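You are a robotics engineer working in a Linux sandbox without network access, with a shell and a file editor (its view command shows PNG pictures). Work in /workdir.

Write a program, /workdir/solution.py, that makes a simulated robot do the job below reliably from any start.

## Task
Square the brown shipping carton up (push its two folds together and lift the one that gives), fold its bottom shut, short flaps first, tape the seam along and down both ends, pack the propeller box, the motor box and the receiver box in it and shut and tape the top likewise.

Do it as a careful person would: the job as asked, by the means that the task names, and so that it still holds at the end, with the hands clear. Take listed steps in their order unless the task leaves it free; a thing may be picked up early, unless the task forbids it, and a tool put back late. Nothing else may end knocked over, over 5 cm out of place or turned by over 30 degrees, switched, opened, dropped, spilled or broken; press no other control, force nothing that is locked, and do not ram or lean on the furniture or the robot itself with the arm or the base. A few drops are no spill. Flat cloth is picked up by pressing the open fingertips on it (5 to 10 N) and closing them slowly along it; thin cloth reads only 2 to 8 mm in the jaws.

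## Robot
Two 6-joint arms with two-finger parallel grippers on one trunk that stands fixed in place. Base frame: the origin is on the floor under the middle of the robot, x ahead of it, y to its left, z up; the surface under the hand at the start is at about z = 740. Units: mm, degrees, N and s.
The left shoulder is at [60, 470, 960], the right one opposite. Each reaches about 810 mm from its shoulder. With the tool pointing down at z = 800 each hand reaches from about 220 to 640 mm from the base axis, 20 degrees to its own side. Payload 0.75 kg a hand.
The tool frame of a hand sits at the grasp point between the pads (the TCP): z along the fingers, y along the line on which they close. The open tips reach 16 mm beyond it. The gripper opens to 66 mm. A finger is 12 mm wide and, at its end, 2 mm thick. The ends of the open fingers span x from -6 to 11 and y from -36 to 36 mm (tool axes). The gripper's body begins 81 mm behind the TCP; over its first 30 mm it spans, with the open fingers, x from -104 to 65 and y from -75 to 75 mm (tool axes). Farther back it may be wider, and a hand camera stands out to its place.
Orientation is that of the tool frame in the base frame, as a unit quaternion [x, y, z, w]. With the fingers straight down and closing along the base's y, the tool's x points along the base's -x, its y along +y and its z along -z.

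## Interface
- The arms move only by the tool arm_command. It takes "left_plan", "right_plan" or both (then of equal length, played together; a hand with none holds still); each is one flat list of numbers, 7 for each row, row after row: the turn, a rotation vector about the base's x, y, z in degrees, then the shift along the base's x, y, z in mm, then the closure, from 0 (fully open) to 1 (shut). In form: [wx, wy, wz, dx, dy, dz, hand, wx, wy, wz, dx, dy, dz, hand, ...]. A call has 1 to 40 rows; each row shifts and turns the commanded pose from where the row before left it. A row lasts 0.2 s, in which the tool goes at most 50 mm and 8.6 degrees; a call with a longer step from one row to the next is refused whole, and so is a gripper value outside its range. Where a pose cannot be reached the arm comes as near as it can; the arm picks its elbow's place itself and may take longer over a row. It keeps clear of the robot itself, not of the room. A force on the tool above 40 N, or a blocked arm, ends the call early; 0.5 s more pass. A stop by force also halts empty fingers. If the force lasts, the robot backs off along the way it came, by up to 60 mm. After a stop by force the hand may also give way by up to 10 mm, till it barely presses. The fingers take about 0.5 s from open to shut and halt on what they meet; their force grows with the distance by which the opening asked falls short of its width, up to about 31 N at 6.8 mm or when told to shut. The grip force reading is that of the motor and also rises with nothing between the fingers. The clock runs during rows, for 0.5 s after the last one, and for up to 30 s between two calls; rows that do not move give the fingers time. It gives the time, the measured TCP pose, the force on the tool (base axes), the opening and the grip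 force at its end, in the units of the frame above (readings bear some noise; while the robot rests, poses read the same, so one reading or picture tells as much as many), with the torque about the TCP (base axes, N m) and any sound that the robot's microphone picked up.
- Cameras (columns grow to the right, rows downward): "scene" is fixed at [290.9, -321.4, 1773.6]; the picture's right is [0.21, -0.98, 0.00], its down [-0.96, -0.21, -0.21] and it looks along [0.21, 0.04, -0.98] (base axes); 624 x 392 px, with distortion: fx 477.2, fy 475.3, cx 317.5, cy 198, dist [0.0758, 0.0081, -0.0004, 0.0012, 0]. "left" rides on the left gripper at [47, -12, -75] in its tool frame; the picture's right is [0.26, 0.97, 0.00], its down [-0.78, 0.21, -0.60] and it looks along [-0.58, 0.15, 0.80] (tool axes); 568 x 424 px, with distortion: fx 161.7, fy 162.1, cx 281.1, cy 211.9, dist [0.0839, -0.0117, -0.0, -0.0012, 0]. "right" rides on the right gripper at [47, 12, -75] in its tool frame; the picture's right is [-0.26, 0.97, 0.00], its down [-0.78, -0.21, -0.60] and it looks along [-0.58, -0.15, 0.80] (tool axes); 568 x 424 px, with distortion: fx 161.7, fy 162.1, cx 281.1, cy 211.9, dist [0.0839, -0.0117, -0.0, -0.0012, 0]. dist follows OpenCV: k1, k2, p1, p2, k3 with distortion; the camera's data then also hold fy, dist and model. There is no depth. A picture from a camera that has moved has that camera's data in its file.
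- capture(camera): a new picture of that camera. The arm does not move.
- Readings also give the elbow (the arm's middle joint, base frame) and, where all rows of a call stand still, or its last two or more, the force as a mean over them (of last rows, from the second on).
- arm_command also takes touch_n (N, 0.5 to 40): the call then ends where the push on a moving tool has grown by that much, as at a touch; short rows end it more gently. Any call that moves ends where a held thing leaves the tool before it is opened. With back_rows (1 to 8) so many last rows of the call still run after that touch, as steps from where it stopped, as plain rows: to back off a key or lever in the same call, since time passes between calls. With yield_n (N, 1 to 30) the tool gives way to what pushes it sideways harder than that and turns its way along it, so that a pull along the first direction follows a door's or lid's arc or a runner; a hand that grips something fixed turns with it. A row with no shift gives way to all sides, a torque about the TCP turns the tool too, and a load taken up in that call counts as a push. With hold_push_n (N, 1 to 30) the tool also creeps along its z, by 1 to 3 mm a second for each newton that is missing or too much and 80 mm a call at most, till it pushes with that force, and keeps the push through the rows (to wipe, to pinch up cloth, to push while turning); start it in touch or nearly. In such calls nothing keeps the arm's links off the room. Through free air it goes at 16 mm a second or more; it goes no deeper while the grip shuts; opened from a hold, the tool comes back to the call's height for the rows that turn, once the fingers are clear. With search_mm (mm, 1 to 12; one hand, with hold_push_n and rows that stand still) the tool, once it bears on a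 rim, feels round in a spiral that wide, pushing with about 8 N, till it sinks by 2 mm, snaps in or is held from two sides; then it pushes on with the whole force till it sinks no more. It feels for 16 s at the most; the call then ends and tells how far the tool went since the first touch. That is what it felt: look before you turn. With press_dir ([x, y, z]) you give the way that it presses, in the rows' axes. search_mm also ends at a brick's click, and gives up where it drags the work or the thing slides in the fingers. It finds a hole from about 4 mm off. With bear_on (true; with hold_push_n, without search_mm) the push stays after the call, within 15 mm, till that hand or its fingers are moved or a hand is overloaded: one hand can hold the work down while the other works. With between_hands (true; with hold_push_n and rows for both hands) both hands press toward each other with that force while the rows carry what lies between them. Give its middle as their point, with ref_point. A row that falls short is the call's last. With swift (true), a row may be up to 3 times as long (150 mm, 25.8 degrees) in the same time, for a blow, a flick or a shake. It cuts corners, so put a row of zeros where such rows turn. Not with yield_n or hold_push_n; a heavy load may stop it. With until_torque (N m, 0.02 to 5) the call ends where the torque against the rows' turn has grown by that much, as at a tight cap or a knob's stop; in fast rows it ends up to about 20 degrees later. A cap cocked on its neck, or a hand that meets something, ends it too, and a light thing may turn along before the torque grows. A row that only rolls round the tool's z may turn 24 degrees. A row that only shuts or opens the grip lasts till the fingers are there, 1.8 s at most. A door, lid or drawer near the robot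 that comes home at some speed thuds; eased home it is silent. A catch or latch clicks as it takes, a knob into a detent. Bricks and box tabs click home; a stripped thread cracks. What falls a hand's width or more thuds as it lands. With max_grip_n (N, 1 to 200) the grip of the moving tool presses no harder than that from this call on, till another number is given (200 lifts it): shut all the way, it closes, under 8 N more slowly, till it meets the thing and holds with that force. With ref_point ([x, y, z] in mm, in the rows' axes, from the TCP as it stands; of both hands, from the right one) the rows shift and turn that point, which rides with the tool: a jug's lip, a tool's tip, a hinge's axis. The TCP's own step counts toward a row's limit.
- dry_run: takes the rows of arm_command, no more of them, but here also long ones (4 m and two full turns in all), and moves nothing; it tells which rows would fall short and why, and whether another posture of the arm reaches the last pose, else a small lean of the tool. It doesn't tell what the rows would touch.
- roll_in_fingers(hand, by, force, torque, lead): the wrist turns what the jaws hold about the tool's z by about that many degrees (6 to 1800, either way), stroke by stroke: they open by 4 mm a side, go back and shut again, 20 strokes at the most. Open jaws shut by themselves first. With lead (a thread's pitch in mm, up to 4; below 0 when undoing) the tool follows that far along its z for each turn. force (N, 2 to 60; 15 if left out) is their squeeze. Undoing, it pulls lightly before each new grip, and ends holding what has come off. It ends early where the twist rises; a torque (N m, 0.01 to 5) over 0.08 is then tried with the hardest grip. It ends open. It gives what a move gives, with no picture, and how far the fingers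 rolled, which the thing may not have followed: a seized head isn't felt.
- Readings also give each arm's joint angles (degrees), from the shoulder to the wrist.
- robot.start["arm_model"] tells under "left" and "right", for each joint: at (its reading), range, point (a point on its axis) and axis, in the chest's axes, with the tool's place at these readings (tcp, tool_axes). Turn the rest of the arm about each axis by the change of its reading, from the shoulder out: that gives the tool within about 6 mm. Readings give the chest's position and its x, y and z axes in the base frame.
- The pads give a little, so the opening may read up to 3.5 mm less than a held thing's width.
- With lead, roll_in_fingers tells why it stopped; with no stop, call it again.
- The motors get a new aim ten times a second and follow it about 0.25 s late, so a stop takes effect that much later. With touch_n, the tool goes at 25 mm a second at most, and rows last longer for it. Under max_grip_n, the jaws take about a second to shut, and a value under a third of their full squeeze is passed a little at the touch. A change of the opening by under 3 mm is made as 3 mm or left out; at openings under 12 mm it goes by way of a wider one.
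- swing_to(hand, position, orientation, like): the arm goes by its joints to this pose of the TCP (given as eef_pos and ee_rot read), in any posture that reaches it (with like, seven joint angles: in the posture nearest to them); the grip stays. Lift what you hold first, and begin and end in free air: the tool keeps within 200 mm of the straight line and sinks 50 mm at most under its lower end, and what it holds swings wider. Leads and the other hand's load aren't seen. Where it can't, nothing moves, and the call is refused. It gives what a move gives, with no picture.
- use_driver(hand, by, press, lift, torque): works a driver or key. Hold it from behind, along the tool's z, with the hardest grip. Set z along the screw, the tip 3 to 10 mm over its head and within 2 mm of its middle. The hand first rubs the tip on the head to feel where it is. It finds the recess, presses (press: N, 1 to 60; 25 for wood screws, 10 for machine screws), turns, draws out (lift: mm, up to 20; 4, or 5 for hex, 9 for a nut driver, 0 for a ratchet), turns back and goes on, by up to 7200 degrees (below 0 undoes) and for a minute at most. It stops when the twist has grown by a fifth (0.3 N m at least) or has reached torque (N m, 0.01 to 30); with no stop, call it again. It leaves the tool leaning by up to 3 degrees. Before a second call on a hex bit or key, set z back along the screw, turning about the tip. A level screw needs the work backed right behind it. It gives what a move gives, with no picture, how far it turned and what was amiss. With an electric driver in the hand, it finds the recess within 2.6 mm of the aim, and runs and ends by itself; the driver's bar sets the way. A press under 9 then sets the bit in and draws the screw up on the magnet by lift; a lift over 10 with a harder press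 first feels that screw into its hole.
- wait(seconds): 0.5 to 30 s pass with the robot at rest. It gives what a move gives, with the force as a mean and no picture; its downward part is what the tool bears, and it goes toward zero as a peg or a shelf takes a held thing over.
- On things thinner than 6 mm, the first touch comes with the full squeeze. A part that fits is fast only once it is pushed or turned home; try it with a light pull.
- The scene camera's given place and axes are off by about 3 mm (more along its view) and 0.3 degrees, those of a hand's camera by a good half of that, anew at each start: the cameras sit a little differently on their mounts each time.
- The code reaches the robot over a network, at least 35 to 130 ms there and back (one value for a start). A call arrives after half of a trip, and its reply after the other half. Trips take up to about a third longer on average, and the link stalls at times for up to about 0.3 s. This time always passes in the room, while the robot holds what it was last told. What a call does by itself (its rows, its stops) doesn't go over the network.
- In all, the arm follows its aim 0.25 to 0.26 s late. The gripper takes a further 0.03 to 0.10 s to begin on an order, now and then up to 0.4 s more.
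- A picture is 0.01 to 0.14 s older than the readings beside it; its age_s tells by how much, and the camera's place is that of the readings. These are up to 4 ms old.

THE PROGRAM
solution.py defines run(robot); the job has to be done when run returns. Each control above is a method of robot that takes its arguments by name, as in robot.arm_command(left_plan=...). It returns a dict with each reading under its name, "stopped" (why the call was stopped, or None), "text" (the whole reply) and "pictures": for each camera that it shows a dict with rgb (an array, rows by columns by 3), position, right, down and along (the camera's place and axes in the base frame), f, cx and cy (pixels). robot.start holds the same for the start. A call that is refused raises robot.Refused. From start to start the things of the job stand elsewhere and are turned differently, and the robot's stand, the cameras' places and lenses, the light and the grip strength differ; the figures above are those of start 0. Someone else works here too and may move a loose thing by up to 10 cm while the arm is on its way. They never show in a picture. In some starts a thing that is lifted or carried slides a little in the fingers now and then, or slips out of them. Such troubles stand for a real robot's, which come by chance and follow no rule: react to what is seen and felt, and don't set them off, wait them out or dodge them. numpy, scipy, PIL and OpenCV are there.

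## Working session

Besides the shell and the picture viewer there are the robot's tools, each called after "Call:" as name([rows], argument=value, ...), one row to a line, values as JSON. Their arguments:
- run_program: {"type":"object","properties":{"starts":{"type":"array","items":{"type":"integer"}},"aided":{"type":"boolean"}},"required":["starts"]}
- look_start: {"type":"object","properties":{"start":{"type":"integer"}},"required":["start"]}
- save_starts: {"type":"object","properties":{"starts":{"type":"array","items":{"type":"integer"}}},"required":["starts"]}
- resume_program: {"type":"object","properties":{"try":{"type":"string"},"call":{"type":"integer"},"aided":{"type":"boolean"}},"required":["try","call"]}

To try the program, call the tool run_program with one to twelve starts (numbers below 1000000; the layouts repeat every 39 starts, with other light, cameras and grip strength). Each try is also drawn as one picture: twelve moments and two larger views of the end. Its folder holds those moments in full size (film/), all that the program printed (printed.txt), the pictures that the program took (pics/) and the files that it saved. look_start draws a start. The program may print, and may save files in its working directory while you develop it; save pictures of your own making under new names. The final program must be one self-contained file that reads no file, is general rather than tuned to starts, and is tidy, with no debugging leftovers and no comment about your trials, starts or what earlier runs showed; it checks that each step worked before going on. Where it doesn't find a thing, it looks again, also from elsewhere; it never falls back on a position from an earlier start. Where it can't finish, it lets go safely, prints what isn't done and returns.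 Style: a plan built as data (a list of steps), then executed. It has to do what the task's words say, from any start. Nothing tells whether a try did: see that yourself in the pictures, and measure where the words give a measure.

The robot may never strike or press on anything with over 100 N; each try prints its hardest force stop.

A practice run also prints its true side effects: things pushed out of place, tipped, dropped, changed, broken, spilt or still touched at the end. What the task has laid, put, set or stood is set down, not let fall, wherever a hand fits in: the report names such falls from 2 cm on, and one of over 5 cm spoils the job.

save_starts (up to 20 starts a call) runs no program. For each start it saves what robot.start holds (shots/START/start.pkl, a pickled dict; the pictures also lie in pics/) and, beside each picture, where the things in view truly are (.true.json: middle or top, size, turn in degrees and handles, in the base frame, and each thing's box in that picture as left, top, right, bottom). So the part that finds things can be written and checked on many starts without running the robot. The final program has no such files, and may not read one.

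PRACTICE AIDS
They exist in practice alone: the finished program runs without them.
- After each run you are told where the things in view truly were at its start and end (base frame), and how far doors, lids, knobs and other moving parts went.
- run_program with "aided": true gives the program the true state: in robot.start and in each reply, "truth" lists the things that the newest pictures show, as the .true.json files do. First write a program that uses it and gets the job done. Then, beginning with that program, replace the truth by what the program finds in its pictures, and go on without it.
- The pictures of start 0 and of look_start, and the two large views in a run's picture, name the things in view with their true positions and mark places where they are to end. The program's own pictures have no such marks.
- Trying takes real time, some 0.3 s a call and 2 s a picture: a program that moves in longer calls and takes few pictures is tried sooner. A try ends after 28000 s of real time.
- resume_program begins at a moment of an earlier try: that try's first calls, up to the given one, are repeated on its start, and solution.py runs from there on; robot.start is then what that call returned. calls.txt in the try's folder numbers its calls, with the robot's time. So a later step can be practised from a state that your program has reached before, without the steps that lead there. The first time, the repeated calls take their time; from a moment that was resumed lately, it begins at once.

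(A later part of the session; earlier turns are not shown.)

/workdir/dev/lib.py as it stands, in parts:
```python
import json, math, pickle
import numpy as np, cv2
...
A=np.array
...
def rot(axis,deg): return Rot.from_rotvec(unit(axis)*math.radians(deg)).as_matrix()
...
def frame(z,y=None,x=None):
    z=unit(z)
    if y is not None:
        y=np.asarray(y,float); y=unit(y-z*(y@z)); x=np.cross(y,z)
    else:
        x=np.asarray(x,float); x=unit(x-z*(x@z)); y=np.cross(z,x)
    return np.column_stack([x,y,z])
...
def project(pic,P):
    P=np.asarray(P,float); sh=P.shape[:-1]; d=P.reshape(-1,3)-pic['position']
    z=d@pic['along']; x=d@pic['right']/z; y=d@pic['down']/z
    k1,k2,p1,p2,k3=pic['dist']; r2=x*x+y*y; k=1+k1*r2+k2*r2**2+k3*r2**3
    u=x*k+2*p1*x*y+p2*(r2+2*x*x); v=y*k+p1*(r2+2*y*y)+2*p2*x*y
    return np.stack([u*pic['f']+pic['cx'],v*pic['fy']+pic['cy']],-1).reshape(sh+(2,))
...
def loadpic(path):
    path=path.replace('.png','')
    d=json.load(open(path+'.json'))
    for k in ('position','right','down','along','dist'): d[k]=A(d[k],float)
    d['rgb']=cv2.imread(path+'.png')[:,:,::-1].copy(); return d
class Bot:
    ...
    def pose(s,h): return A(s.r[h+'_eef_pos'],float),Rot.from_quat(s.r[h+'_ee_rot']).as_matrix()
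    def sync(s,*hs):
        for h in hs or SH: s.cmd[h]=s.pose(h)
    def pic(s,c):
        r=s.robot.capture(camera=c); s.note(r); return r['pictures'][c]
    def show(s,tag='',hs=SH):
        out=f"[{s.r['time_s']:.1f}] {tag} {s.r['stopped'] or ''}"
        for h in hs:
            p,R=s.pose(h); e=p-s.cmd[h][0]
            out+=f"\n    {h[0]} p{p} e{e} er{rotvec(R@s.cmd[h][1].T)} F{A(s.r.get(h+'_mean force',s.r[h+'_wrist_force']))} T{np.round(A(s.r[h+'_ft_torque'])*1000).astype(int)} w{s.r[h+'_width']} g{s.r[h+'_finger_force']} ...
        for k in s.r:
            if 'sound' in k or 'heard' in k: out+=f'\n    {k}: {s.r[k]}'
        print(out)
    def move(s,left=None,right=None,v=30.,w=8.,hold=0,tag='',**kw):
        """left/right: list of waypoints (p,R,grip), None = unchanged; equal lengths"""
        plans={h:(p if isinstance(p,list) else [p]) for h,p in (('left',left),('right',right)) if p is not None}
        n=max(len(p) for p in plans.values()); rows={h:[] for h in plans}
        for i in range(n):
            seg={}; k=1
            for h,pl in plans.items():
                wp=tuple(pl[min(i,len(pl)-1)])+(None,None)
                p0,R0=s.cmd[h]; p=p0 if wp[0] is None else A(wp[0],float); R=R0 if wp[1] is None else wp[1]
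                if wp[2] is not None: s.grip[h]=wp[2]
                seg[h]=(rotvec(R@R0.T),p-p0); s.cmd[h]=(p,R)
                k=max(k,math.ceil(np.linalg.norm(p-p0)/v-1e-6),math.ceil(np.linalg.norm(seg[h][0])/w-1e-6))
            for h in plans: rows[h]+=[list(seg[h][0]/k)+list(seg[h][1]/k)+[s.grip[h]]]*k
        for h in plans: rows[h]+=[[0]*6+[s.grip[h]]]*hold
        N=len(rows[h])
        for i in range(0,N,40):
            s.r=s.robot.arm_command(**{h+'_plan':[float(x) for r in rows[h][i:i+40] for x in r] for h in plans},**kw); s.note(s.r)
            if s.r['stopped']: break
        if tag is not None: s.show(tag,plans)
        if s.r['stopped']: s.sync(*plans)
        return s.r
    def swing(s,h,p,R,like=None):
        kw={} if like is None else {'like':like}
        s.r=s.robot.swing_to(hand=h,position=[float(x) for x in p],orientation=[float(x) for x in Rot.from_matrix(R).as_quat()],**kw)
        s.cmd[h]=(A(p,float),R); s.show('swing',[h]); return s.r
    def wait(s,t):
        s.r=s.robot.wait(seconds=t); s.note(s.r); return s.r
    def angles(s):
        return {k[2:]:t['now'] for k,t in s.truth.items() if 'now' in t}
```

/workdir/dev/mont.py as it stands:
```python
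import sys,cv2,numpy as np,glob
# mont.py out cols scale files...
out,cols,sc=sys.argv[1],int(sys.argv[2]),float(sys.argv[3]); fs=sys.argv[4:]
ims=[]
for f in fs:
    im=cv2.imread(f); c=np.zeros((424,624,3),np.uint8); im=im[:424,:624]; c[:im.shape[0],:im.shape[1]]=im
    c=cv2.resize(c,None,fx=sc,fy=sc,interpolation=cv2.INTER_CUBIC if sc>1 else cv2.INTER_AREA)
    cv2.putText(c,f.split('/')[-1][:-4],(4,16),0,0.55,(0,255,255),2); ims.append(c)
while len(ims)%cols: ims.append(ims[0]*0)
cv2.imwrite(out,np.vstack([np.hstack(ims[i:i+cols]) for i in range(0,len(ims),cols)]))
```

Call:
run_program(starts=[3], aided=true)

```text
start 3: the program ran to its end; ended at 28 s after 19 calls; force stops 0; side effects: spares motors is still touched; picture: runs/005_start3/film.png
truly, at the start (base frame, mm): brown shipping carton middle [435.0, -105.0, 742.0], turned -90.0 degrees; propeller box middle [366.0, 231.0, 757.0], turned 173.0 degrees; brown shipping carton inside top [390.0, -105.0, 828.0], turned -90.0 degrees; motor box middle [383.0, 107.0, 760.0], turned 136.0 degrees; receiver box middle [547.0, 195.0, 755.0], turned 80.0 degrees; brown shipping carton back bottom flap middle [341.0, -275.0, 752.0], turned to 0.0 degrees (shut 90.0, open 0.0); brown shipping carton back wall middle [435.0, -275.0, 752.0], turned to 178.0 degrees (shut 90.0, open 0.0); brown shipping carton front bottom flap middle [341.0, -105.0, 742.0], turned to 0.0 degrees (shut 90.0, open 0.0); brown shipping carton left bottom flap middle [345.0, -70.0, 749.0], turned to 0.0 degrees (shut 90.0, open 0.0); brown shipping carton left wall middle [435.0, -70.0, 749.0], turned to 2.0 degrees (shut 90.0, open 0.0); brown shipping carton back top flap middle [529.0, -275.0, 752.0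], turned to 0.0 degrees (shut 90.0, open 0.0); brown shipping carton front top flap middle [529.0, -105.0, 742.0], turned to 0.0 degrees (shut 90.0, open 0.0); brown shipping carton left top flap middle [525.0, -70.0, 749.0], turned to 0.0 degrees (shut 90.0, open 0.0); red tape gun middle [454.0, -546.0, 769.0], turned 10.0 degrees
truly, at the end (base frame, mm): brown shipping carton middle [435.0, -105.0, 742.0], turned -90.0 degrees; propeller box middle [366.0, 231.0, 757.0], turned 173.0 degrees; brown shipping carton inside top [390.0, -105.0, 828.0], turned -90.0 degrees; motor box middle [381.0, 109.0, 760.0], turned 135.0 degrees; receiver box middle [547.0, 195.0, 755.0], turned 80.0 degrees; brown shipping carton right wall middle [435.0, -310.0, 745.0], turned to 2.0 degrees (shut 90.0, open 0.0); brown shipping carton left wall middle [435.0, -70.0, 749.0], turned to 2.0 degrees (shut 90.0, open 0.0); red tape gun middle [454.0, -546.0, 769.0], turned 10.0 degrees; brown shipping carton right bottom flap middle [345.0, -310.0, 745.0], turned to -0.0 degrees (shut 90.0, open 0.0); brown shipping carton back wall middle [435.0, -275.0, 752.0], turned to 178.0 degrees (shut 90.0, open 0.0); brown shipping carton left top flap middle [525.0, -70.0, 749.0], turned to 0.0 degrees (shut 90.0, open 0.0); brown shipping carton left bottom flap middle [345.0, -70.0, 749.0], turned to 0.0 degrees (shut 90.0, open 0.0); brown shipping carton back bottom flap middle [341.0, -275.0, 752.0], turned to 0.0 degrees (shut 90.0, open 0.0); brown shipping carton back top flap middle [529.0, -275.0, 752.0], turned to 0.0 degrees (shut 90.0, open 0.0); brown shipping carton front top flap middle [529.0, -105.0, 742.0], turned to 0.0 degrees (shut 90.0, open 0.0); brown shipping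 carton front bottom flap middle [341.0, -105.0, 742.0], turned to 0.0 degrees (shut 90.0, open 0.0)
truly, parts that move: brown shipping carton back bottom flap turns from 90 (shut) to 0 (open) degrees: 0 at the start, 0 to 0 on the way, 0 at the end; brown shipping carton back wall turns from 90 (shut) to 0 (open) degrees: 178 at the start, 178 to 178 on the way, 178 at the end; brown shipping carton front bottom flap turns from 90 (shut) to 0 (open) degrees: 0 at the start, 0 to 0 on the way, 0 at the end; brown shipping carton left bottom flap turns from 90 (shut) to 0 (open) degrees: 0 at the start, 0 to 0 on the way, 0 at the end; brown shipping carton left wall turns from 90 (shut) to 0 (open) degrees: 2 at the start, 2 to 2 on the way, 2 at the end; brown shipping carton back top flap turns from 90 (shut) to 0 (open) degrees: 0 at the start, 0 to 0 on the way, 0 at the end; brown shipping carton front top flap turns from 90 (shut) to 0 (open) degrees: 0 at the start, 0 to 0 on the way, 0 at the end; brown shipping carton left top flap turns from 90 (shut) to 0 (open) degrees: 0 at the start, 0 to 0 on the way, 0 at the end
] T[190  60  60] w65.9 g0.0
time_s: 5.2
left_eef_pos: [348.5, -17.2, 1236.1]
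left_ee_rot: [0.35, 0.638, -0.346, 0.592]
left_wrist_force: [-2.7, 7.4, -3.0]
left_ft_torque: [0.19, 0.06, 0.06]
left_width: 65.9
left_finger_force: 0.0
left_joint angles: [59.5, 1.5, 0.0, 90.6, -16.3, 1.4, 17.9]
left_elbow: [93.9, 412.0, 1258.0]
left hand out of reach, approached as far as the arm can: row 14 (row 14: the arm can't take that pose from this posture; short by 9.0 mm and 3.0 degrees)
right_eef_pos: [402.5, -297.8, 1094.4]
right_ee_rot: [0.002, 1.0, -0.001, -0.007]
right_wrist_force: [0.4, 0.6, -4.1]
right_ft_torque: [0.02, -0.22, -0.05]
right_width: 65.9
right_finger_force: 0.2
right_joint angles: [26.5, 5.7, 0.0, 76.3, 0.3, 98.8, 26.7]
right_elbow: [140.1, -429.9, 1253.0]
left joints allow a turn about the tool's z of: [230.0, -230.0]
chest position: [-0.2, 0.1, 959.8]
chest axes: [[1.0, 0.0, 0.0], [0.0, 1.0, 0.0], [0.0, 0.0, 1.0]]
[7.2]  
    l p[ 349.2  -17.6 1237.9] e[ -0.8   2.4 -12.1] er[1.9 2.9 0.8] F[-3.1  8.2 -3.4] T[-80  20 -40] w0.0 g24.9
[10.6]  
    l p[ 348.6  -18.3 1244.4] e[-1.4  1.7 -5.6] er[-0.7  1.9  1.8] F[ 2.7 -0.8  1.6] T[  90  110 -120] w0.0 g25.0
[13.6]  
    l p[ 349.1  -17.9 1236.1] e[ -0.9   2.1 -13.9] er[1.7 2.2 0.9] F[-3.8  6.7  1.1] T[  20 -100   10] w0.0 g24.7
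[17.0]  
    l p[348.8 107.3 992.2] e[-1.2  7.3 -7.8] er[1.7 2.1 1.3] F[-7.5  8.3 -3.4] T[ -40 -140    0] w0.0 g25.1
[-45.4  49.8  73.  -16.   39.4  54.4] [  -4.6   31.2  114.3   40.1   44.3 -126.2]
[20.2]  
    l p[438.3  54.8 789.9] e[ -6.7   9.8 -10.1] er[2.8 0.8 1.9] F[-6.5  6.8  2.6] T[ 60 170 -30] w26.0 g0.2
    r p[ 430.4 -422.6  804.1] e[-4.6  2.4  4.1] er[0.7 1.6 0.1] F[-7.4  1.4  2.5] T[-70 -40  10] w26.0 g0.0
[22.9]  stopped in row 10 (left hand): the force on the tool changed by as much as was asked; the commanded pose now lies on the row's line, as far along as the tool got
    l p[440.4  52.5 763.7] e[-4.6  7.5 28.7] er[2.4 0.9 2.3] F[0.6 0.8 0.1] T[-80  10  90] w25.8 g0.2
[26.6]  stopped in row 15 (right hand): the force on the tool changed by as much as was asked; the commanded pose now lies on the row's line, as far along as the tool got
    r p[ 431.6 -422.6  758.2] e[-3.4  2.4 23.2] er[1.  1.5 0.2] F[-1.8  0.1  2.3] T[-140 -300 -120] w25.8 g0.0
[28.1] wait 
    l p[440.1  53.  763.8] e[-0.3  0.5  0.1] er[ 0.2 -0.  -0.2] F[ 1.9 -1.7  0.2] T[ 80 140  40] w26.0 g0.0
    r p[ 431.6 -422.6  758.3] e[0.  0.  0.1] er[0. 0. 0.] F[0.3 0.1 1.4] T[ 20 -90 -70] w25.8 g0.1
```

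```bash
cd /workdir; P=runs/005_start3/pics; ls $P | grep png | tr '\n' ' '; python3 dev/mont.py v/a.png 3 1 $(ls $P/0*.png | tail -n +4)
```

```text
000_left.png 000_right.png 000_scene.png 004_scene.png 006_scene.png 007_left.png 009_scene.png 014_left.png 015_right.png 016_scene.png 021_left.png 022_right.png 
```

View /workdir/v/a.png

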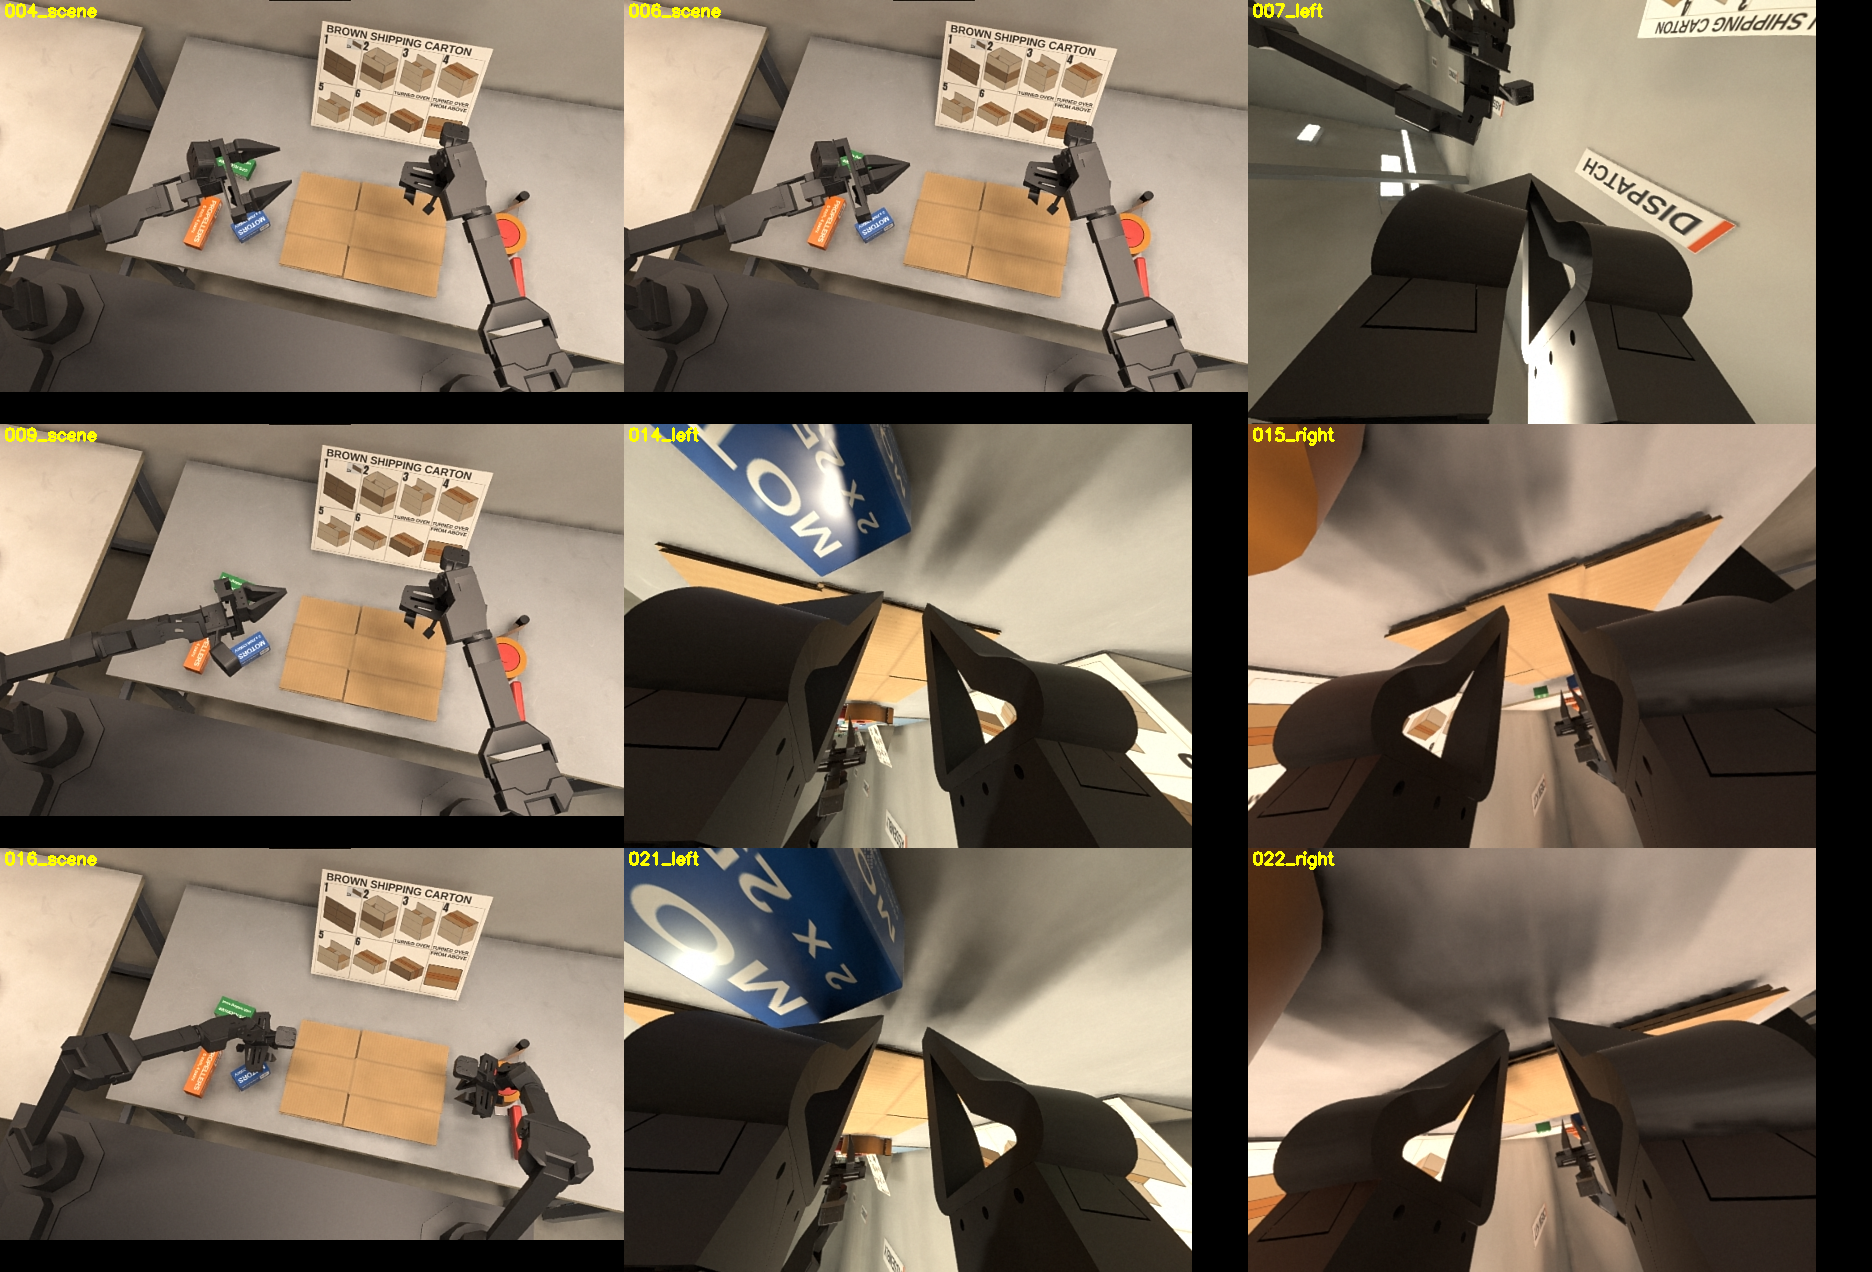

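```bash
cd /workdir; python3 - <<'EOF'
import sys; sys.path.insert(0,'dev')
from lib import *
def ortho(pic,p,R,ax,k=3,a0=-220,a1=30,b0=-120,b1=90):
    xs=np.arange(a0,a1,1/k); ys=np.arange(b1,b0,-1/k); gx,gy=np.meshgrid(xs,ys)
    P=p+gx[...,None]*R[:,2]+gy[...,None]*R[:,ax]
    uv=project(pic,P).astype(np.float32); im=cv2.remap(pic['rgb'][:,:,::-1].copy(),uv[...,0],uv[...,1],cv2.INTER_CUBIC)
    im=np.clip((im/255.)**0.6*255,0,255).astype(np.uint8)
    for x in range(a0//20*20+20,a1,20): cv2.line(im,((x-a0)*k,0),((x-a0)*k,8),(255,0,0)); cv2.putText(im,str(x),((x-a0)*k-10,20),0,.4,(255,0,0))
    for y in range(b0//20*20+20,b1,20): cv2.line(im,(0,(b1-y)*k),(8,(b1-y)*k),(255,0,0)); cv2.putText(im,str(y),(10,(b1-y)*k+4),0,.4,(255,0,0))
    return im
R1=Rot.from_quat([0.35, 0.638, -0.346, 0.592]).as_matrix(); R2=frame([0.5,-0.866,0],y=[0,0,1])
P='runs/005_start3/pics/'
cv2.imwrite('v/b.png',np.hstack([ortho(loadpic(P+'006_scene'),A([349.2,-17.6,1237.9]),R1,1),ortho(loadpic(P+'009_scene'),A([348.6,-18.3,1244.4]),R2,0)]))
EOF
```

```text
(no output)
```

View /workdir/v/b.png

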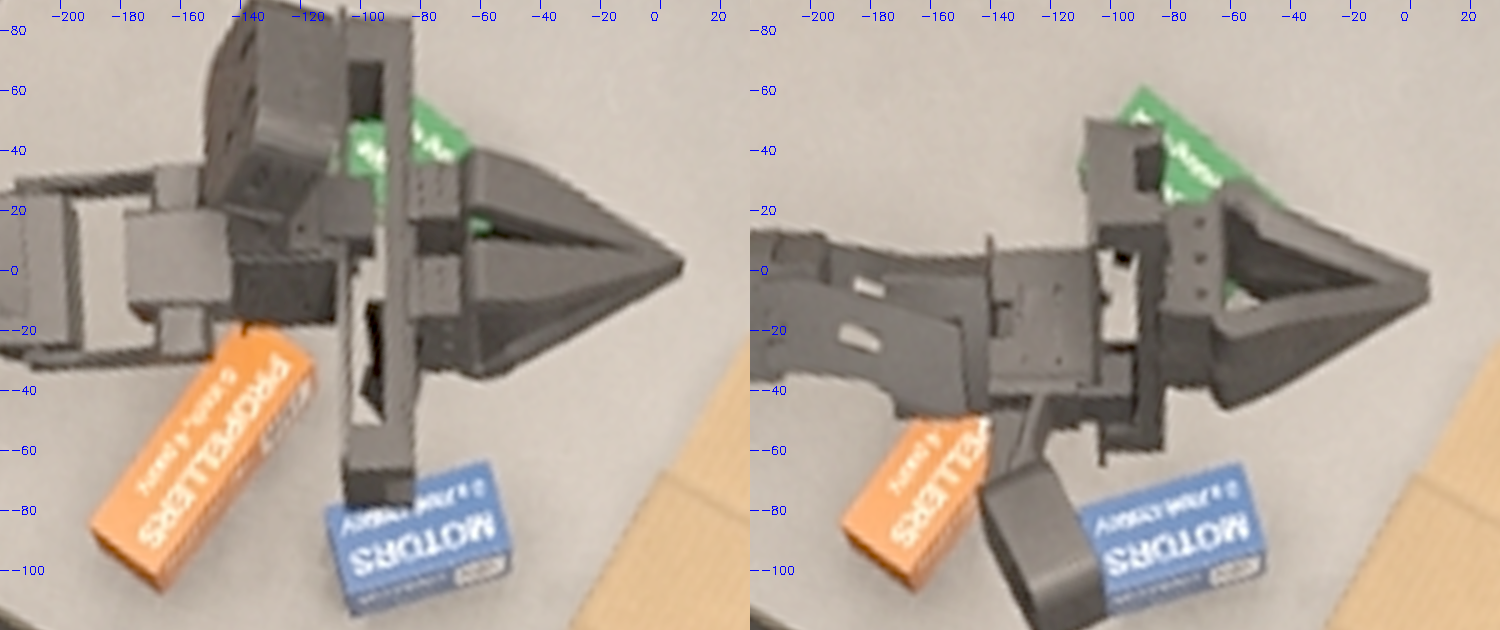

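```bash
cd /workdir; cat >> dev/lib.py <<'EOF'
    def tr(s,*cams):
        s.truth={}
        for c in cams or ('scene',): s.pic(c)
        c=s.truth.get('c',{}); sh=lambda k:''.join(w[0] for w in k.split()).upper().replace('F','f',1) if k.startswith('front') else ''.join(w[0] for w in k.split()).upper()
        print('    truth',{k:c[k] for k in ('centre','yaw','tilt') if k in c},{sh(k):v for k,v in sorted(s.angles().items())})
        g=s.truth.get('red tape gun')
        if g and getattr(s,'gun',False): print('    gun',g['centre'],g['yaw'],g['tilt'],g.get('handles'))
        o=[k for k in s.truth if not k.startswith('c') and k not in ('red tape gun','leaflet','motor box','propeller box','receiver box')]
        for k in o: print('    ',s.truth[k])
EOF
sed -i "s/out=f\"\[{s.r\['time_s'\]:.1f}\] {tag} {s.r\['stopped'\] or ''}\"/out=f\"[{s.r['time_s']:.1f}] {tag} {(s.r['stopped'] or '')[:70]} {[(k[:22],v) for k,v in s.r.items() if 'reach' in k or 'short' in k] or ''}\"/" dev/lib.py
cat > solution.py <<'EOF'
import sys; sys.path.insert(0,'/workdir/dev')
from lib import *
def run(robot):
    b=Bot(robot); b.grip={'left':.6,'right':.6}
    pl,Rl=b.cmd['left']; pr,Rr=b.cmd['right']
    b.move(left=([445,22,759],),right=([435,-406,759],),v=5); b.tr()
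    b.move(right=([435,-398,759],),v=3); b.tr()
    b.move(right=([435,-393,759],),v=3); b.tr()
    b.move(right=([435,-391,780],),v=3); b.tr('scene','right')
    for a in (20,35,50,70,90,100):
        c,s=math.cos(math.radians(a)),math.sin(math.radians(a))
        tip=A([435,-225-162*c,743+162*s]); R=rot(X,min(a,60)*0.5)@Rr
        b.move(right=(tip-16*R[:,2],R),v=8,tag=str(a)); b.tr()
    b.move(right=(b.cmd['right'][0]+[0,-100,30],),v=20); b.tr()
    b.wait(3); b.tr()
EOF
```

```text
(no output)
```

Call:
resume_program(try="005_start3", call=17, aided=true)

```text
start 3: the program ran to its end; ended at 51 s after 25 calls; force stops 0; side effects: spares carton left is still touched; picture: runs/006_start3/film.png
truly, at the start (base frame, mm): brown shipping carton middle [435.0, -105.0, 742.0], turned -90.0 degrees; propeller box middle [366.0, 231.0, 757.0], turned 173.0 degrees; brown shipping carton inside top [390.0, -105.0, 828.0], turned -90.0 degrees; motor box middle [383.0, 107.0, 760.0], turned 136.0 degrees; receiver box middle [547.0, 195.0, 755.0], turned 80.0 degrees; brown shipping carton back bottom flap middle [341.0, -275.0, 752.0], turned to 0.0 degrees (shut 90.0, open 0.0); brown shipping carton back wall middle [435.0, -275.0, 752.0], turned to 178.0 degrees (shut 90.0, open 0.0); brown shipping carton front bottom flap middle [341.0, -105.0, 742.0], turned to 0.0 degrees (shut 90.0, open 0.0); brown shipping carton left bottom flap middle [345.0, -70.0, 749.0], turned to 0.0 degrees (shut 90.0, open 0.0); brown shipping carton left wall middle [435.0, -70.0, 749.0], turned to 2.0 degrees (shut 90.0, open 0.0); brown shipping carton back top flap middle [529.0, -275.0, 752.0], turned to 0.0 degrees (shut 90.0, open 0.0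); brown shipping carton front top flap middle [529.0, -105.0, 742.0], turned to 0.0 degrees (shut 90.0, open 0.0); brown shipping carton left top flap middle [525.0, -70.0, 749.0], turned to 0.0 degrees (shut 90.0, open 0.0); red tape gun middle [454.0, -546.0, 769.0], turned 10.0 degrees
truly, at the end (base frame, mm): brown shipping carton middle [437.0, -96.0, 742.0], turned -91.0 degrees; propeller box middle [366.0, 231.0, 757.0], turned 173.0 degrees; brown shipping carton inside top [393.0, -94.0, 828.0], turned -91.0 degrees; motor box middle [381.0, 109.0, 760.0], turned 135.0 degrees; receiver box middle [547.0, 195.0, 755.0], turned 80.0 degrees; brown shipping carton left wall middle [438.0, -60.0, 749.0], turned to 2.0 degrees (shut 90.0, open 0.0); brown shipping carton left top flap middle [528.0, -63.0, 749.0], turned to 0.0 degrees (shut 90.0, open 0.0); brown shipping carton left bottom flap middle [348.0, -58.0, 749.0], turned to 0.0 degrees (shut 90.0, open 0.0); brown shipping carton front top flap middle [531.0, -98.0, 742.0], turned to 0.0 degrees (shut 90.0, open 0.0); brown shipping carton front bottom flap middle [344.0, -93.0, 742.0], turned to 0.0 degrees (shut 90.0, open 0.0); brown shipping carton back wall middle [433.0, -265.0, 752.0], turned to 178.0 degrees (shut 90.0, open 0.0); brown shipping carton back top flap middle [527.0, -268.0, 752.0], turned to 0.0 degrees (shut 90.0, open 0.0); brown shipping carton back bottom flap middle [339.0, -263.0, 752.0], turned to 0.0 degrees (shut 90.0, open 0.0); red tape gun middle [454.0, -546.0, 769.0], turned 10.0 degrees; leaflet middle [814.0, -190.0, 873.0], turned -90.0 degrees
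truly, parts that move: brown shipping carton back bottom flap turns from 90 (shut) to 0 (open) degrees: 0 at the start, 0 to 0 on the way, 0 at the end; brown shipping carton back wall turns from 90 (shut) to 0 (open) degrees: 178 at the start, 178 to 178 on the way, 178 at the end; brown shipping carton front bottom flap turns from 90 (shut) to 0 (open) degrees: 0 at the start, 0 to 0 on the way, 0 at the end; brown shipping carton left bottom flap turns from 90 (shut) to 0 (open) degrees: 0 at the start, 0 to 0 on the way, 0 at the end; brown shipping carton left wall turns from 90 (shut) to 0 (open) degrees: 2 at the start, 2 to 2 on the way, 2 at the end; brown shipping carton back top flap turns from 90 (shut) to 0 (open) degrees: 0 at the start, 0 to 0 on the way, 0 at the end; brown shipping carton front top flap turns from 90 (shut) to 0 (open) degrees: 0 at the start, 0 to 0 on the way, 0 at the end; brown shipping carton left top flap turns from 90 (shut) to 0 (open) degrees: 0 at the start, 0 to 0 on the way, 0 at the end
6.1] 20  
    r p[ 430.3 -386.9  804. ] e[-5.1  0.1 -7. ] er[-0.5  1.1  0.2] F[-1.4 -0.2 -4.6] T[-200 -170    0] w26.0 g0.1
    truth {'centre': [437.0, -95.0, 742.0], 'yaw': -91.0, 'tilt': 0} {'BBF': 0.0, 'BTF': 0.0, 'BW': 178.0, 'fBF': 0.0, 'fTF': 0.0, 'LBF': 0.0, 'LTF': 0.0, 'LW': 2.0, 'RBF': -0.0, 'RTF': -0.0, 'RW': 2.0}
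[37.9] 35  
    r p[ 431.4 -369.2  838.6] e[-4.  -0.1 -8.6] er[-0.6  1.2  0. ] F[ 0.6 -0.2 -6.5] T[-250 -150  -80] w26.0 g0.1
    truth {'centre': [437.0, -95.0, 742.0], 'yaw': -91.0, 'tilt': 0} {'BBF': 0.0, 'BTF': 0.0, 'BW': 178.0, 'fBF': 0.0, 'fTF': 0.0, 'LBF': 0.0, 'LTF': 0.0, 'LW': 2.0, 'RBF': -0.0, 'RTF': -0.0, 'RW': 2.0}
[39.8] 50  
    r p[ 433.6 -344.5  868.2] e[-1.8 -2.6 -8.6] er[-0.8  1.1 -0.5] F[ 1.9 -0.3 -5.6] T[-260 -110 -110] w26.0 g0.0
    truth {'centre': [437.0, -95.0, 742.0], 'yaw': -91.0, 'tilt': 0} {'BBF': 0.0, 'BTF': 0.0, 'BW': 178.0, 'fBF': 0.0, 'fTF': 0.0, 'LBF': 0.0, 'LTF': 0.0, 'LW': 2.0, 'RBF': -0.0, 'RTF': -0.0, 'RW': 2.0}
[41.8] 70  
    r p[ 434.7 -297.2  894.4] e[-0.7 -3.3 -9.3] er[-0.7  1.3 -0.7] F[ 2.1 -0.4 -5.8] T[-250  -80  -90] w26.0 g0.1
    truth {'centre': [437.0, -95.0, 742.0], 'yaw': -91.0, 'tilt': 0} {'BBF': 0.0, 'BTF': 0.0, 'BW': 178.0, 'fBF': 0.0, 'fTF': 0.0, 'LBF': 0.0, 'LTF': 0.0, 'LW': 2.0, 'RBF': -0.0, 'RTF': -0.0, 'RW': 2.0}
[44.0] 90  
    r p[ 432.6 -242.7  903.2] e[ -2.8  -4.2 -10.3] er[-0.8  1.4 -0.3] F[ 0.4 -0.9 -4.3] T[ 60 130 230] w26.0 g0.0
    truth {'centre': [437.0, -95.0, 742.0], 'yaw': -91.0, 'tilt': 0} {'BBF': 0.0, 'BTF': 0.0, 'BW': 178.0, 'fBF': 0.0, 'fTF': 0.0, 'LBF': 0.0, 'LTF': 0.0, 'LW': 2.0, 'RBF': -0.0, 'RTF': -0.0, 'RW': 2.0}
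[45.4] 100  
    r p[ 432.9 -214.8  907.9] e[-2.5 -4.4 -3.2] er[-0.8  0.4  0. ] F[-6.1 -2.3  1.9] T[100  90 290] w26.0 g0.0
    truth {'centre': [437.0, -95.0, 742.0], 'yaw': -91.0, 'tilt': 0} {'BBF': 0.0, 'BTF': 0.0, 'BW': 178.0, 'fBF': 0.0, 'fTF': 0.0, 'LBF': 0.0, 'LTF': 0.0, 'LW': 2.0, 'RBF': -0.0, 'RTF': -0.0, 'RW': 2.0}
[47.3]   
    r p[ 436.9 -311.6  933.1] e[ 1.5 -1.2 -8. ] er[-0.5  1.4 -0.5] F[ 3.9  0.3 -3.9] T[ -60 -150 -200] w26.0 g0.0
    truth {'centre': [437.0, -95.0, 742.0], 'yaw': -91.0, 'tilt': 0} {'BBF': 0.0, 'BTF': 0.0, 'BW': 178.0, 'fBF': 0.0, 'fTF': 0.0, 'LBF': 0.0, 'LTF': 0.0, 'LW': 2.0, 'RBF': -0.0, 'RTF': -0.0, 'RW': 2.0}
    truth {'centre': [437.0, -96.0, 742.0], 'yaw': -91.0, 'tilt': 0} {'BBF': 0.0, 'BTF': 0.0, 'BW': 178.0, 'fBF': 0.0, 'fTF': 0.0, 'LBF': 0.0, 'LTF': 0.0, 'LW': 2.0, 'RBF': -0.0, 'RTF': -0.0, 'RW': 2.0}
```

```bash
cd /workdir; P=runs/006_start3; head -14 $P/printed.txt | cut -c1-150; cat $P/calls.txt | tr '\n' ';'; ls $P/pics | tr '\n' ' '
```

```text
[30.1]   
    l p[445.8  23.5 761.5] e[0.8 1.5 2.5] er[-0.1 -0.1  0. ] F[-8.9  8.8  1.9] T[-180 -150   40] w26.0 g0.0
    r p[ 432.1 -421.5  758.5] e[ -2.9 -15.5  -0.5] er[-0.2  0.8 -1.8] F[-4.3 -8.   7. ] T[ 40 190   0] w25.3 g0.0
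    truth {'centre': [435.0, -105.0, 742.0], 'yaw': -90.0, 'tilt': 0} {'BBF': 0.0, 'BTF': 0.0, 'BW': 178.0, 'fBF': 0.0, 'fTF': 0.0, 'LBF': 0.0, 'LTF':
[31.3]   
    r p[ 432.7 -401.2  758.7] e[-2.3 -3.2 -0.3] er[-0.3  0.3  0.1] F[-1.9 -0.6  0.3] T[120 190 240] w26.0 g0.1
    truth {'centre': [436.0, -101.0, 742.0], 'yaw': -90.0, 'tilt': 0} {'BBF': 0.0, 'BTF': 0.0, 'BW': 178.0, 'fBF': 0.0, 'fTF': 0.0, 'LBF': 0.0, 'LTF':
[32.4]   
    r p[ 432.9 -396.3  758.6] e[-2.1 -3.3 -0.4] er[-0.3  0.5  0.2] F[-2.  -1.1  0.8] T[ 90 160 180] w26.0 g0.1
    truth {'centre': [437.0, -96.0, 742.0], 'yaw': -91.0, 'tilt': 0} {'BBF': 0.0, 'BTF': 0.0, 'BW': 178.0, 'fBF': 0.0, 'fTF': 0.0, 'LBF': 0.0, 'LTF': 
[34.6]   
    r p[ 432.6 -393.1  772.6] e[-2.4 -2.1 -7.4] er[-0.3  0.9 -0.1] F[ 2.4 -0.3 -7. ] T[-120 -210 -130] w26.0 g0.1
    truth {'centre': [437.0, -95.0, 742.0], 'yaw': -91.0, 'tilt': 0} {'BBF': 0.0, 'BTF': 0.0, 'BW': 178.0, 'fBF': 0.0, 'fTF': 0.0, 'LBF': 0.0, 'LTF': 
[36.1] 20  
1 1.8 s arm_command;2 5.2 s arm_command;3 5.2 s capture;4 7.2 s arm_command;5 7.2 s capture;6 7.3 s capture;7 10.6 s arm_command;8 10.7 s capture;9 13.6 s arm_command;10 17.0 s arm_command;11 20.2 s arm_command;12 20.2 s capture;13 20.3 s capture;14 20.3 s capture;15 22.9 s arm_command;16 26.6 s arm_command;17 28.1 s wait;18 30.1 s arm_command;19 30.1 s capture;20 31.3 s arm_command;21 31.4 s capture;22 32.4 s arm_command;23 32.4 s capture;24 34.6 s arm_command;25 34.6 s capture;26 34.7 s capture;27 36.1 s arm_command;28 36.1 s capture;29 37.9 s arm_command;30 38.0 s capture;31 39.8 s arm_command;32 39.8 s capture;33 41.8 s arm_command;34 41.8 s capture;35 44.0 s arm_command;36 44.1 s capture;37 45.4 s arm_command;38 45.5 s capture;39 47.3 s arm_command;40 47.3 s capture;41 50.9 s wait;42 51.0 s capture;025_scene.json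 025_scene.png 027_scene.json 027_scene.png 029_scene.json 029_scene.png 031_scene.json 031_scene.png 032_right.json 032_right.png 034_scene.json 034_scene.png 036_scene.json 036_scene.png 038_scene.json 038_scene.png 040_scene.json 040_scene.png 042_scene.json 042_scene.png 044_scene.json 044_scene.png 046_scene.json 046_scene.png 048_scene.json 048_scene.png 
```

```bash
cd /workdir; python3 - <<'EOF'
s=open('dev/lib.py').read()
s=s.replace("import json, math, pickle","import json, math, pickle, re")
s=s.replace("""        n=max(len(p) for p in plans.values()); rows={h:[] for h in plans}
""","""        n=max(len(p) for p in plans.values()); rows={h:[] for h in plans}; c0=dict(s.cmd)
""")
s=s.replace("""        if tag is not None: s.show(tag,plans)
        if s.r['stopped']: s.sync(*plans)
""","""        if s.r['stopped']:
            m=re.search(r'row (\\d+)',s.r['stopped'])
            if m and "row's line" in s.r['stopped']:
                j=i+int(m.group(1))-1
                for h in plans:
                    p,R=c0[h]
                    for r in rows[h][:j]: p=p+r[3:6]; R=Rot.from_rotvec(np.radians(r[:3])).as_matrix()@R
                    r=A(rows[h][min(j,N-1)]); d=r[3:6]; t=((s.pose(h)[0]-p)@d)/(d@d) if d@d>1e-9 else 0
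                    s.cmd[h]=(p+t*d,Rot.from_rotvec(np.radians(r[:3]*np.clip(t,0,1))).as_matrix()@R)
            else: print('   STOP',s.r['stopped']); s.sync(*plans)
        if tag is not None: s.show(tag,plans)
""")
s=s.replace("(s.r['stopped'] or '')[:70]","(s.r['stopped'] or '')[:32]")
s=s.replace("""print('    truth',{k:c[k] for k in ('centre','yaw','tilt') if k in c},{sh(k):v for k,v in sorted(s.angles().items())})""",
"""print('    truth',*[c[k] for k in ('centre','yaw','tilt') if k in c],' '.join(f'{sh(k)}={v:.0f}' for k,v in sorted(s.angles().items(),key=lambda kv:kv[0].split()[1:]+[kv[0]])))""")
s+='''    def p(s,h): return s.cmd[h][0].copy()
    def R(s,h): return s.cmd[h][1].copy()
    def by(s,h,d,**kw): return s.move(**{h:(s.p(h)+d,)},**kw)
    def touch(s,h,d,n=5,v=4,**kw): return s.move(**{h:(s.p(h)+d,)},v=v,touch_n=n,**kw)
    def save(s,name='state'): pickle.dump((s.cmd,s.grip),open(f'{name}.pkl','wb'))
'''
open('dev/lib.py','w').write(s)
EOF
cat > solution.py <<'EOF'
import sys; sys.path.insert(0,'/workdir/dev')
from lib import *
def run(robot):
    b=Bot(robot)
    RL=frame([0.1,-0.3,-0.93],y=[1,0,0]); RR=frame([0.0,0.5,-0.86],y=[-1,0,0])
    b.move(left=([460,40,880],RL,0.9),right=([450,-425,880],RR,0.9))
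    b.move(left=([460,38,775],),right=([450,-425,775],))
    b.touch('left',[0,0,-30]); b.touch('right',[0,0,-30]); 
    b.move(left=(b.p('left')+[0,0,3],),right=(b.p('right')+[0,0,3],))
    b.move(left=(b.p('left')+[0,-14,0],),right=(b.p('right')+[0,20,0],),v=5); b.tr('scene','left','right')
    b.touch('right',[0,30,0],n=6,v=3); b.tr()
    b.by('right',[0,4,0],v=2); b.tr()
    b.by('right',[0,4,20],v=3); b.tr('scene','right')
    y0=b.truth['c']['centre'][1]-120 if 'c' in b.truth else -225
    for a in (20,35,50,70,90,100):
        c,s=math.cos(math.radians(a)),math.sin(math.radians(a))
        tip=A([450,y0-160*c,743+160*s]); R=rot(X,min(a,60)*0.5)@RR
        b.move(right=(tip-14*R[:,2],R),v=8,tag=str(a)); b.tr()
    b.move(right=(b.cmd['right'][0]+[0,-100,30],),v=20); b.tr()
    b.wait(3); b.tr()
EOF
```

```text
(no output)
```

Call:
run_program(starts=[3], aided=true)

```text
start 3: the program ran to its end; ended at 32 s after 32 calls; force stops 0; side effects: none; picture: runs/007_start3/film.png
truly, at the start (base frame, mm): brown shipping carton middle [435.0, -105.0, 742.0], turned -90.0 degrees; propeller box middle [366.0, 231.0, 757.0], turned 173.0 degrees; brown shipping carton inside top [390.0, -105.0, 828.0], turned -90.0 degrees; motor box middle [383.0, 107.0, 760.0], turned 136.0 degrees; receiver box middle [547.0, 195.0, 755.0], turned 80.0 degrees; brown shipping carton back bottom flap middle [341.0, -275.0, 752.0], turned to 0.0 degrees (shut 90.0, open 0.0); brown shipping carton back wall middle [435.0, -275.0, 752.0], turned to 178.0 degrees (shut 90.0, open 0.0); brown shipping carton front bottom flap middle [341.0, -105.0, 742.0], turned to 0.0 degrees (shut 90.0, open 0.0); brown shipping carton left bottom flap middle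 [345.0, -70.0, 749.0], turned to 0.0 degrees (shut 90.0, open 0.0); brown shipping carton left wall middle [435.0, -70.0, 749.0], turned to 2.0 degrees (shut 90.0, open 0.0); brown shipping carton back top flap middle [529.0, -275.0, 752.0], turned to 0.0 degrees (shut 90.0, open 0.0); brown shipping carton front top flap middle [529.0, -105.0, 742.0], turned to 0.0 degrees (shut 90.0, open 0.0); brown shipping carton left top flap middle [525.0, -70.0, 749.0], turned to 0.0 degrees (shut 90.0, open 0.0); red tape gun middle [454.0, -546.0, 769.0], turned 10.0 degrees
truly, at the end (base frame, mm): brown shipping carton middle [435.0, -105.0, 742.0], turned -90.0 degrees; propeller box middle [366.0, 231.0, 757.0], turned 173.0 degrees; brown shipping carton inside top [390.0, -105.0, 828.0], turned -90.0 degrees; motor box middle [383.0, 107.0, 760.0], turned 136.0 degrees; receiver box middle [547.0, 195.0, 755.0], turned 80.0 degrees; brown shipping carton left wall middle [435.0, -70.0, 749.0], turned to 2.0 degrees (shut 90.0, open 0.0); brown shipping carton left top flap middle [525.0, -70.0, 749.0], turned to 0.0 degrees (shut 90.0, open 0.0); brown shipping carton front top flap middle [529.0, -105.0, 742.0], turned to 0.0 degrees (shut 90.0, open 0.0); brown shipping carton left bottom flap middle [345.0, -70.0, 749.0], turned to 0.0 degrees (shut 90.0, open 0.0); brown shipping carton front bottom flap middle [341.0, -105.0, 742.0], turned to 0.0 degrees (shut 90.0, open 0.0); brown shipping carton back wall middle [435.0, -275.0, 752.0], turned to 178.0 degrees (shut 90.0, open 0.0); brown shipping carton back top flap middle [529.0, -275.0, 752.0], turned to 0.0 degrees (shut 90.0, open 0.0); brown shipping carton back bottom flap middle [341.0, -275.0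, 752.0], turned to 0.0 degrees (shut 90.0, open 0.0); red tape gun middle [454.0, -546.0, 769.0], turned 10.0 degrees; leaflet middle [814.0, -190.0, 873.0], turned -90.0 degrees
truly, parts that move: brown shipping carton back bottom flap turns from 90 (shut) to 0 (open) degrees: 0 at the start, 0 to 0 on the way, 0 at the end; brown shipping carton back wall turns from 90 (shut) to 0 (open) degrees: 178 at the start, 178 to 178 on the way, 178 at the end; brown shipping carton front bottom flap turns from 90 (shut) to 0 (open) degrees: 0 at the start, 0 to 0 on the way, 0 at the end; brown shipping carton left bottom flap turns from 90 (shut) to 0 (open) degrees: 0 at the start, 0 to 0 on the way, 0 at the end; brown shipping carton left wall turns from 90 (shut) to 0 (open) degrees: 2 at the start, 2 to 2 on the way, 2 at the end; brown shipping carton back top flap turns from 90 (shut) to 0 (open) degrees: 0 at the start, 0 to 0 on the way, 0 at the end; brown shipping carton front top flap turns from 90 (shut) to 0 (open) degrees: 0 at the start, 0 to 0 on the way, 0 at the end; brown shipping carton left top flap turns from 90 (shut) to 0 (open) degrees: 0 at the start, 0 to 0 on the way, 0 at the end
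] T[ 90 150 210] w7.2 g0.0
    truth [435.0, -105.0, 742.0] -90.0 0 BBF=0 fBF=0 LBF=0 RBF=-0 BTF=0 fTF=0 LTF=0 RTF=-0 BW=178 LW=2 RW=2
[13.3]   
    r p[ 447.7 -375.9  772.6] e[-2.3 -0.9 -2.8] er[1.  1.8 0.7] F[ 9.4 -0.7 -5.8] T[ 80 190 180] w7.2 g0.1
    truth [435.0, -105.0, 742.0] -90.0 0 BBF=0 LBF=0 RBF=-0 BTF=0 fTF=0 LTF=0 RTF=-0 BW=178 LW=2 RW=2
[14.4]   
    r p[ 447.7 -372.9  772.8] e[-2.3 -1.9 -2.6] er[0.9 1.7 0.7] F[ 7.6 -0.8 -4.3] T[120 210 200] w7.2 g0.0
    truth [435.0, -105.0, 742.0] -90.0 0 BBF=0 LBF=0 RBF=-0 BTF=0 fTF=0 LTF=0 RTF=-0 BW=178 LW=2 RW=2
[16.4]   
    r p[ 449.  -367.7  792.2] e[-1.  -0.7 -3.2] er[0.6 1.6 0.3] F[ 6.4  0.6 -7.3] T[ -50 -200 -150] w7.2 g0.0
    truth [435.0, -105.0, 742.0] -90.0 0 BBF=0 LBF=0 RBF=-0 BTF=0 fTF=0 LTF=0 RTF=-0 BW=178 LW=2 RW=2
[17.7] 20  
    r p[ 449.2 -383.   811.9] e[-0.8  1.4  3.5] er[0.4 0.7 0.5] F[-3.5  1.1  1.7] T[-220 -110  -20] w7.2 g0.0
    truth [435.0, -105.0, 742.0] -90.0 0 BBF=0 LBF=0 RBF=-0 BTF=0 fTF=0 LTF=0 RTF=-0 BW=178 LW=2 RW=2
[19.5] 35  
    r p[ 445.1 -364.5  839. ] e[-4.9  1.9 -5.2] er[0.6 2.5 0.8] F[-0.4  0.3 -7.1] T[-250  -60  -60] w7.2 g0.2
    truth [435.0, -105.0, 742.0] -90.0 0 BBF=0 fBF=0 LBF=0 RBF=-0 BTF=0 fTF=0 LTF=0 RTF=-0 BW=178 LW=2 RW=2
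[21.2] 50  
    r p[ 448.7 -339.8  869.2] e[-1.3 -0.5 -4.4] er[0.2 1.7 0.4] F[ 3.2  0.  -6.6] T[-270 -120  -70] w7.2 g0.1
    truth [435.0, -105.0, 742.0] -90.0 0 BBF=0 fBF=0 LBF=0 RBF=-0 BTF=0 fTF=0 LTF=0 RTF=-0 BW=178 LW=2 RW=2
[23.2] 70  
    r p[ 449.8 -292.6  896.2] e[-0.2 -0.7 -4.1] er[0.2 1.7 0.4] F[ 4.1 -0.5 -5.1] T[-160  -40   50] w7.2 g0.0
    truth [435.0, -105.0, 742.0] -90.0 0 BBF=0 fBF=0 LBF=0 RBF=-0 BTF=0 fTF=0 LTF=0 RTF=-0 BW=178 LW=2 RW=2
[25.2] 90  
    r p[ 446.9 -238.9  902.9] e[-3.1 -1.8 -7.1] er[0.2 2.1 0.7] F[ 0.4 -0.7 -5.5] T[ 70 100 250] w7.2 g0.0
    truth [435.0, -105.0, 742.0] -90.0 0 BBF=0 fBF=0 LBF=0 RBF=-0 BTF=0 fTF=0 LTF=0 RTF=-0 BW=178 LW=2 RW=2
[26.6] 100  
    r p[ 447.7 -210.9  907.6] e[-2.3 -1.5  0.1] er[0.2 1.2 0.7] F[-4.9 -2.1 -0.1] T[ 60 100 240] w7.2 g0.1
    truth [435.0, -105.0, 742.0] -90.0 0 BBF=0 fBF=0 LBF=0 RBF=-0 BTF=0 fTF=0 LTF=0 RTF=-0 BW=178 LW=2 RW=2
[28.5]   
    r p[ 451.2 -308.7  933.6] e[ 1.2  0.7 -3.9] er[0.6 1.9 0.2] F[ 3.7  0.3 -5.8] T[ -70 -100 -240] w7.2 g0.0
    truth [435.0, -105.0, 742.0] -90.0 0 BBF=0 fBF=0 LBF=0 RBF=-0 BTF=0 fTF=0 LTF=0 RTF=-0 BW=178 LW=2 RW=2
    truth [435.0, -105.0, 742.0] -90.0 0 BBF=0 fBF=0 LBF=0 RBF=-0 BTF=0 fTF=0 LTF=0 RTF=-0 BW=178 LW=2 RW=2
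```

```bash
cd /workdir; P=runs/007_start3; head -17 $P/printed.txt | cut -c1-150
```

```text
[3.2]   
    l p[457.3  41.5 878.8] e[-2.7  1.5 -1.2] er[ 0.5  1.8 -0.3] F[-5.7  5.   1.1] T[180  60 -30] w6.7 g0.0
    r p[ 446.7 -424.3  882.7] e[-3.3  0.7  2.7] er[0.7 1.6 0.3] F[-7.3  2.1  0.6] T[-170 -230  -80] w7.2 g0.0
[4.5]   
    l p[459.8  38.9 777.9] e[-0.2  0.9  2.9] er[-0.   1.4 -0.3] F[ 0.9 -1.4  3.1] T[150  60 -90] w6.7 g0.1
    r p[ 449.3 -424.   782.4] e[-0.7  1.   7.4] er[0.7 1.  0.5] F[ 2.1 -0.5  3.2] T[ 80 160 190] w7.2 g0.0
[6.8]  stopped in row 8 (left hand): th 
    l p[458.6  39.8 753.9] e[-1.4  1.8  0. ] er[-0.1  1.6 -0.2] F[-3.1  2.9  0.7] T[-140 -190   30] w6.5 g0.0
[8.2]  stopped in row 4 (right hand): t 
    r p[ 448.  -423.1  772.4] e[-2.   1.9  0. ] er[1.2 1.3 0.6] F[ 0.2  0.3 -3. ] T[ -90 -220 -130] w7.2 g0.0
[9.2]   
    l p[459.   39.6 754. ] e[-1.   1.6 -2.9] er[-0.3  1.5 -0.2] F[ 4.9 -4.7 -3.1] T[-50 -40  40] w6.7 g0.0
    r p[ 446.9 -423.   772.5] e[-3.1  2.  -2.9] er[1.1 1.8 0.6] F[ 2.9 -0.3 -6.4] T[-140 -200 -130] w7.2 g0.1
[10.6]   
    l p[460.4  27.1 761. ] e[0.4 3.1 4.1] er[-0.5  1.1 -0.2] F[-9.5 10.2  3.2] T[-130 -150   70] w6.7 g0.1
    r p[ 447.5 -406.   772.6] e[-2.5 -1.  -2.8] er[1.2 1.8 0.7] F[ 8.4 -2.4 -6.2] T[ 90 150 210] w7.2 g0.0
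    truth [435.0, -105.0, 742.0] -90.0 0 BBF=0 fBF=0 LBF=0 RBF=-0 BTF=0 fTF=0 LTF=0 RTF=-0 BW=178 LW=2 RW=2
```

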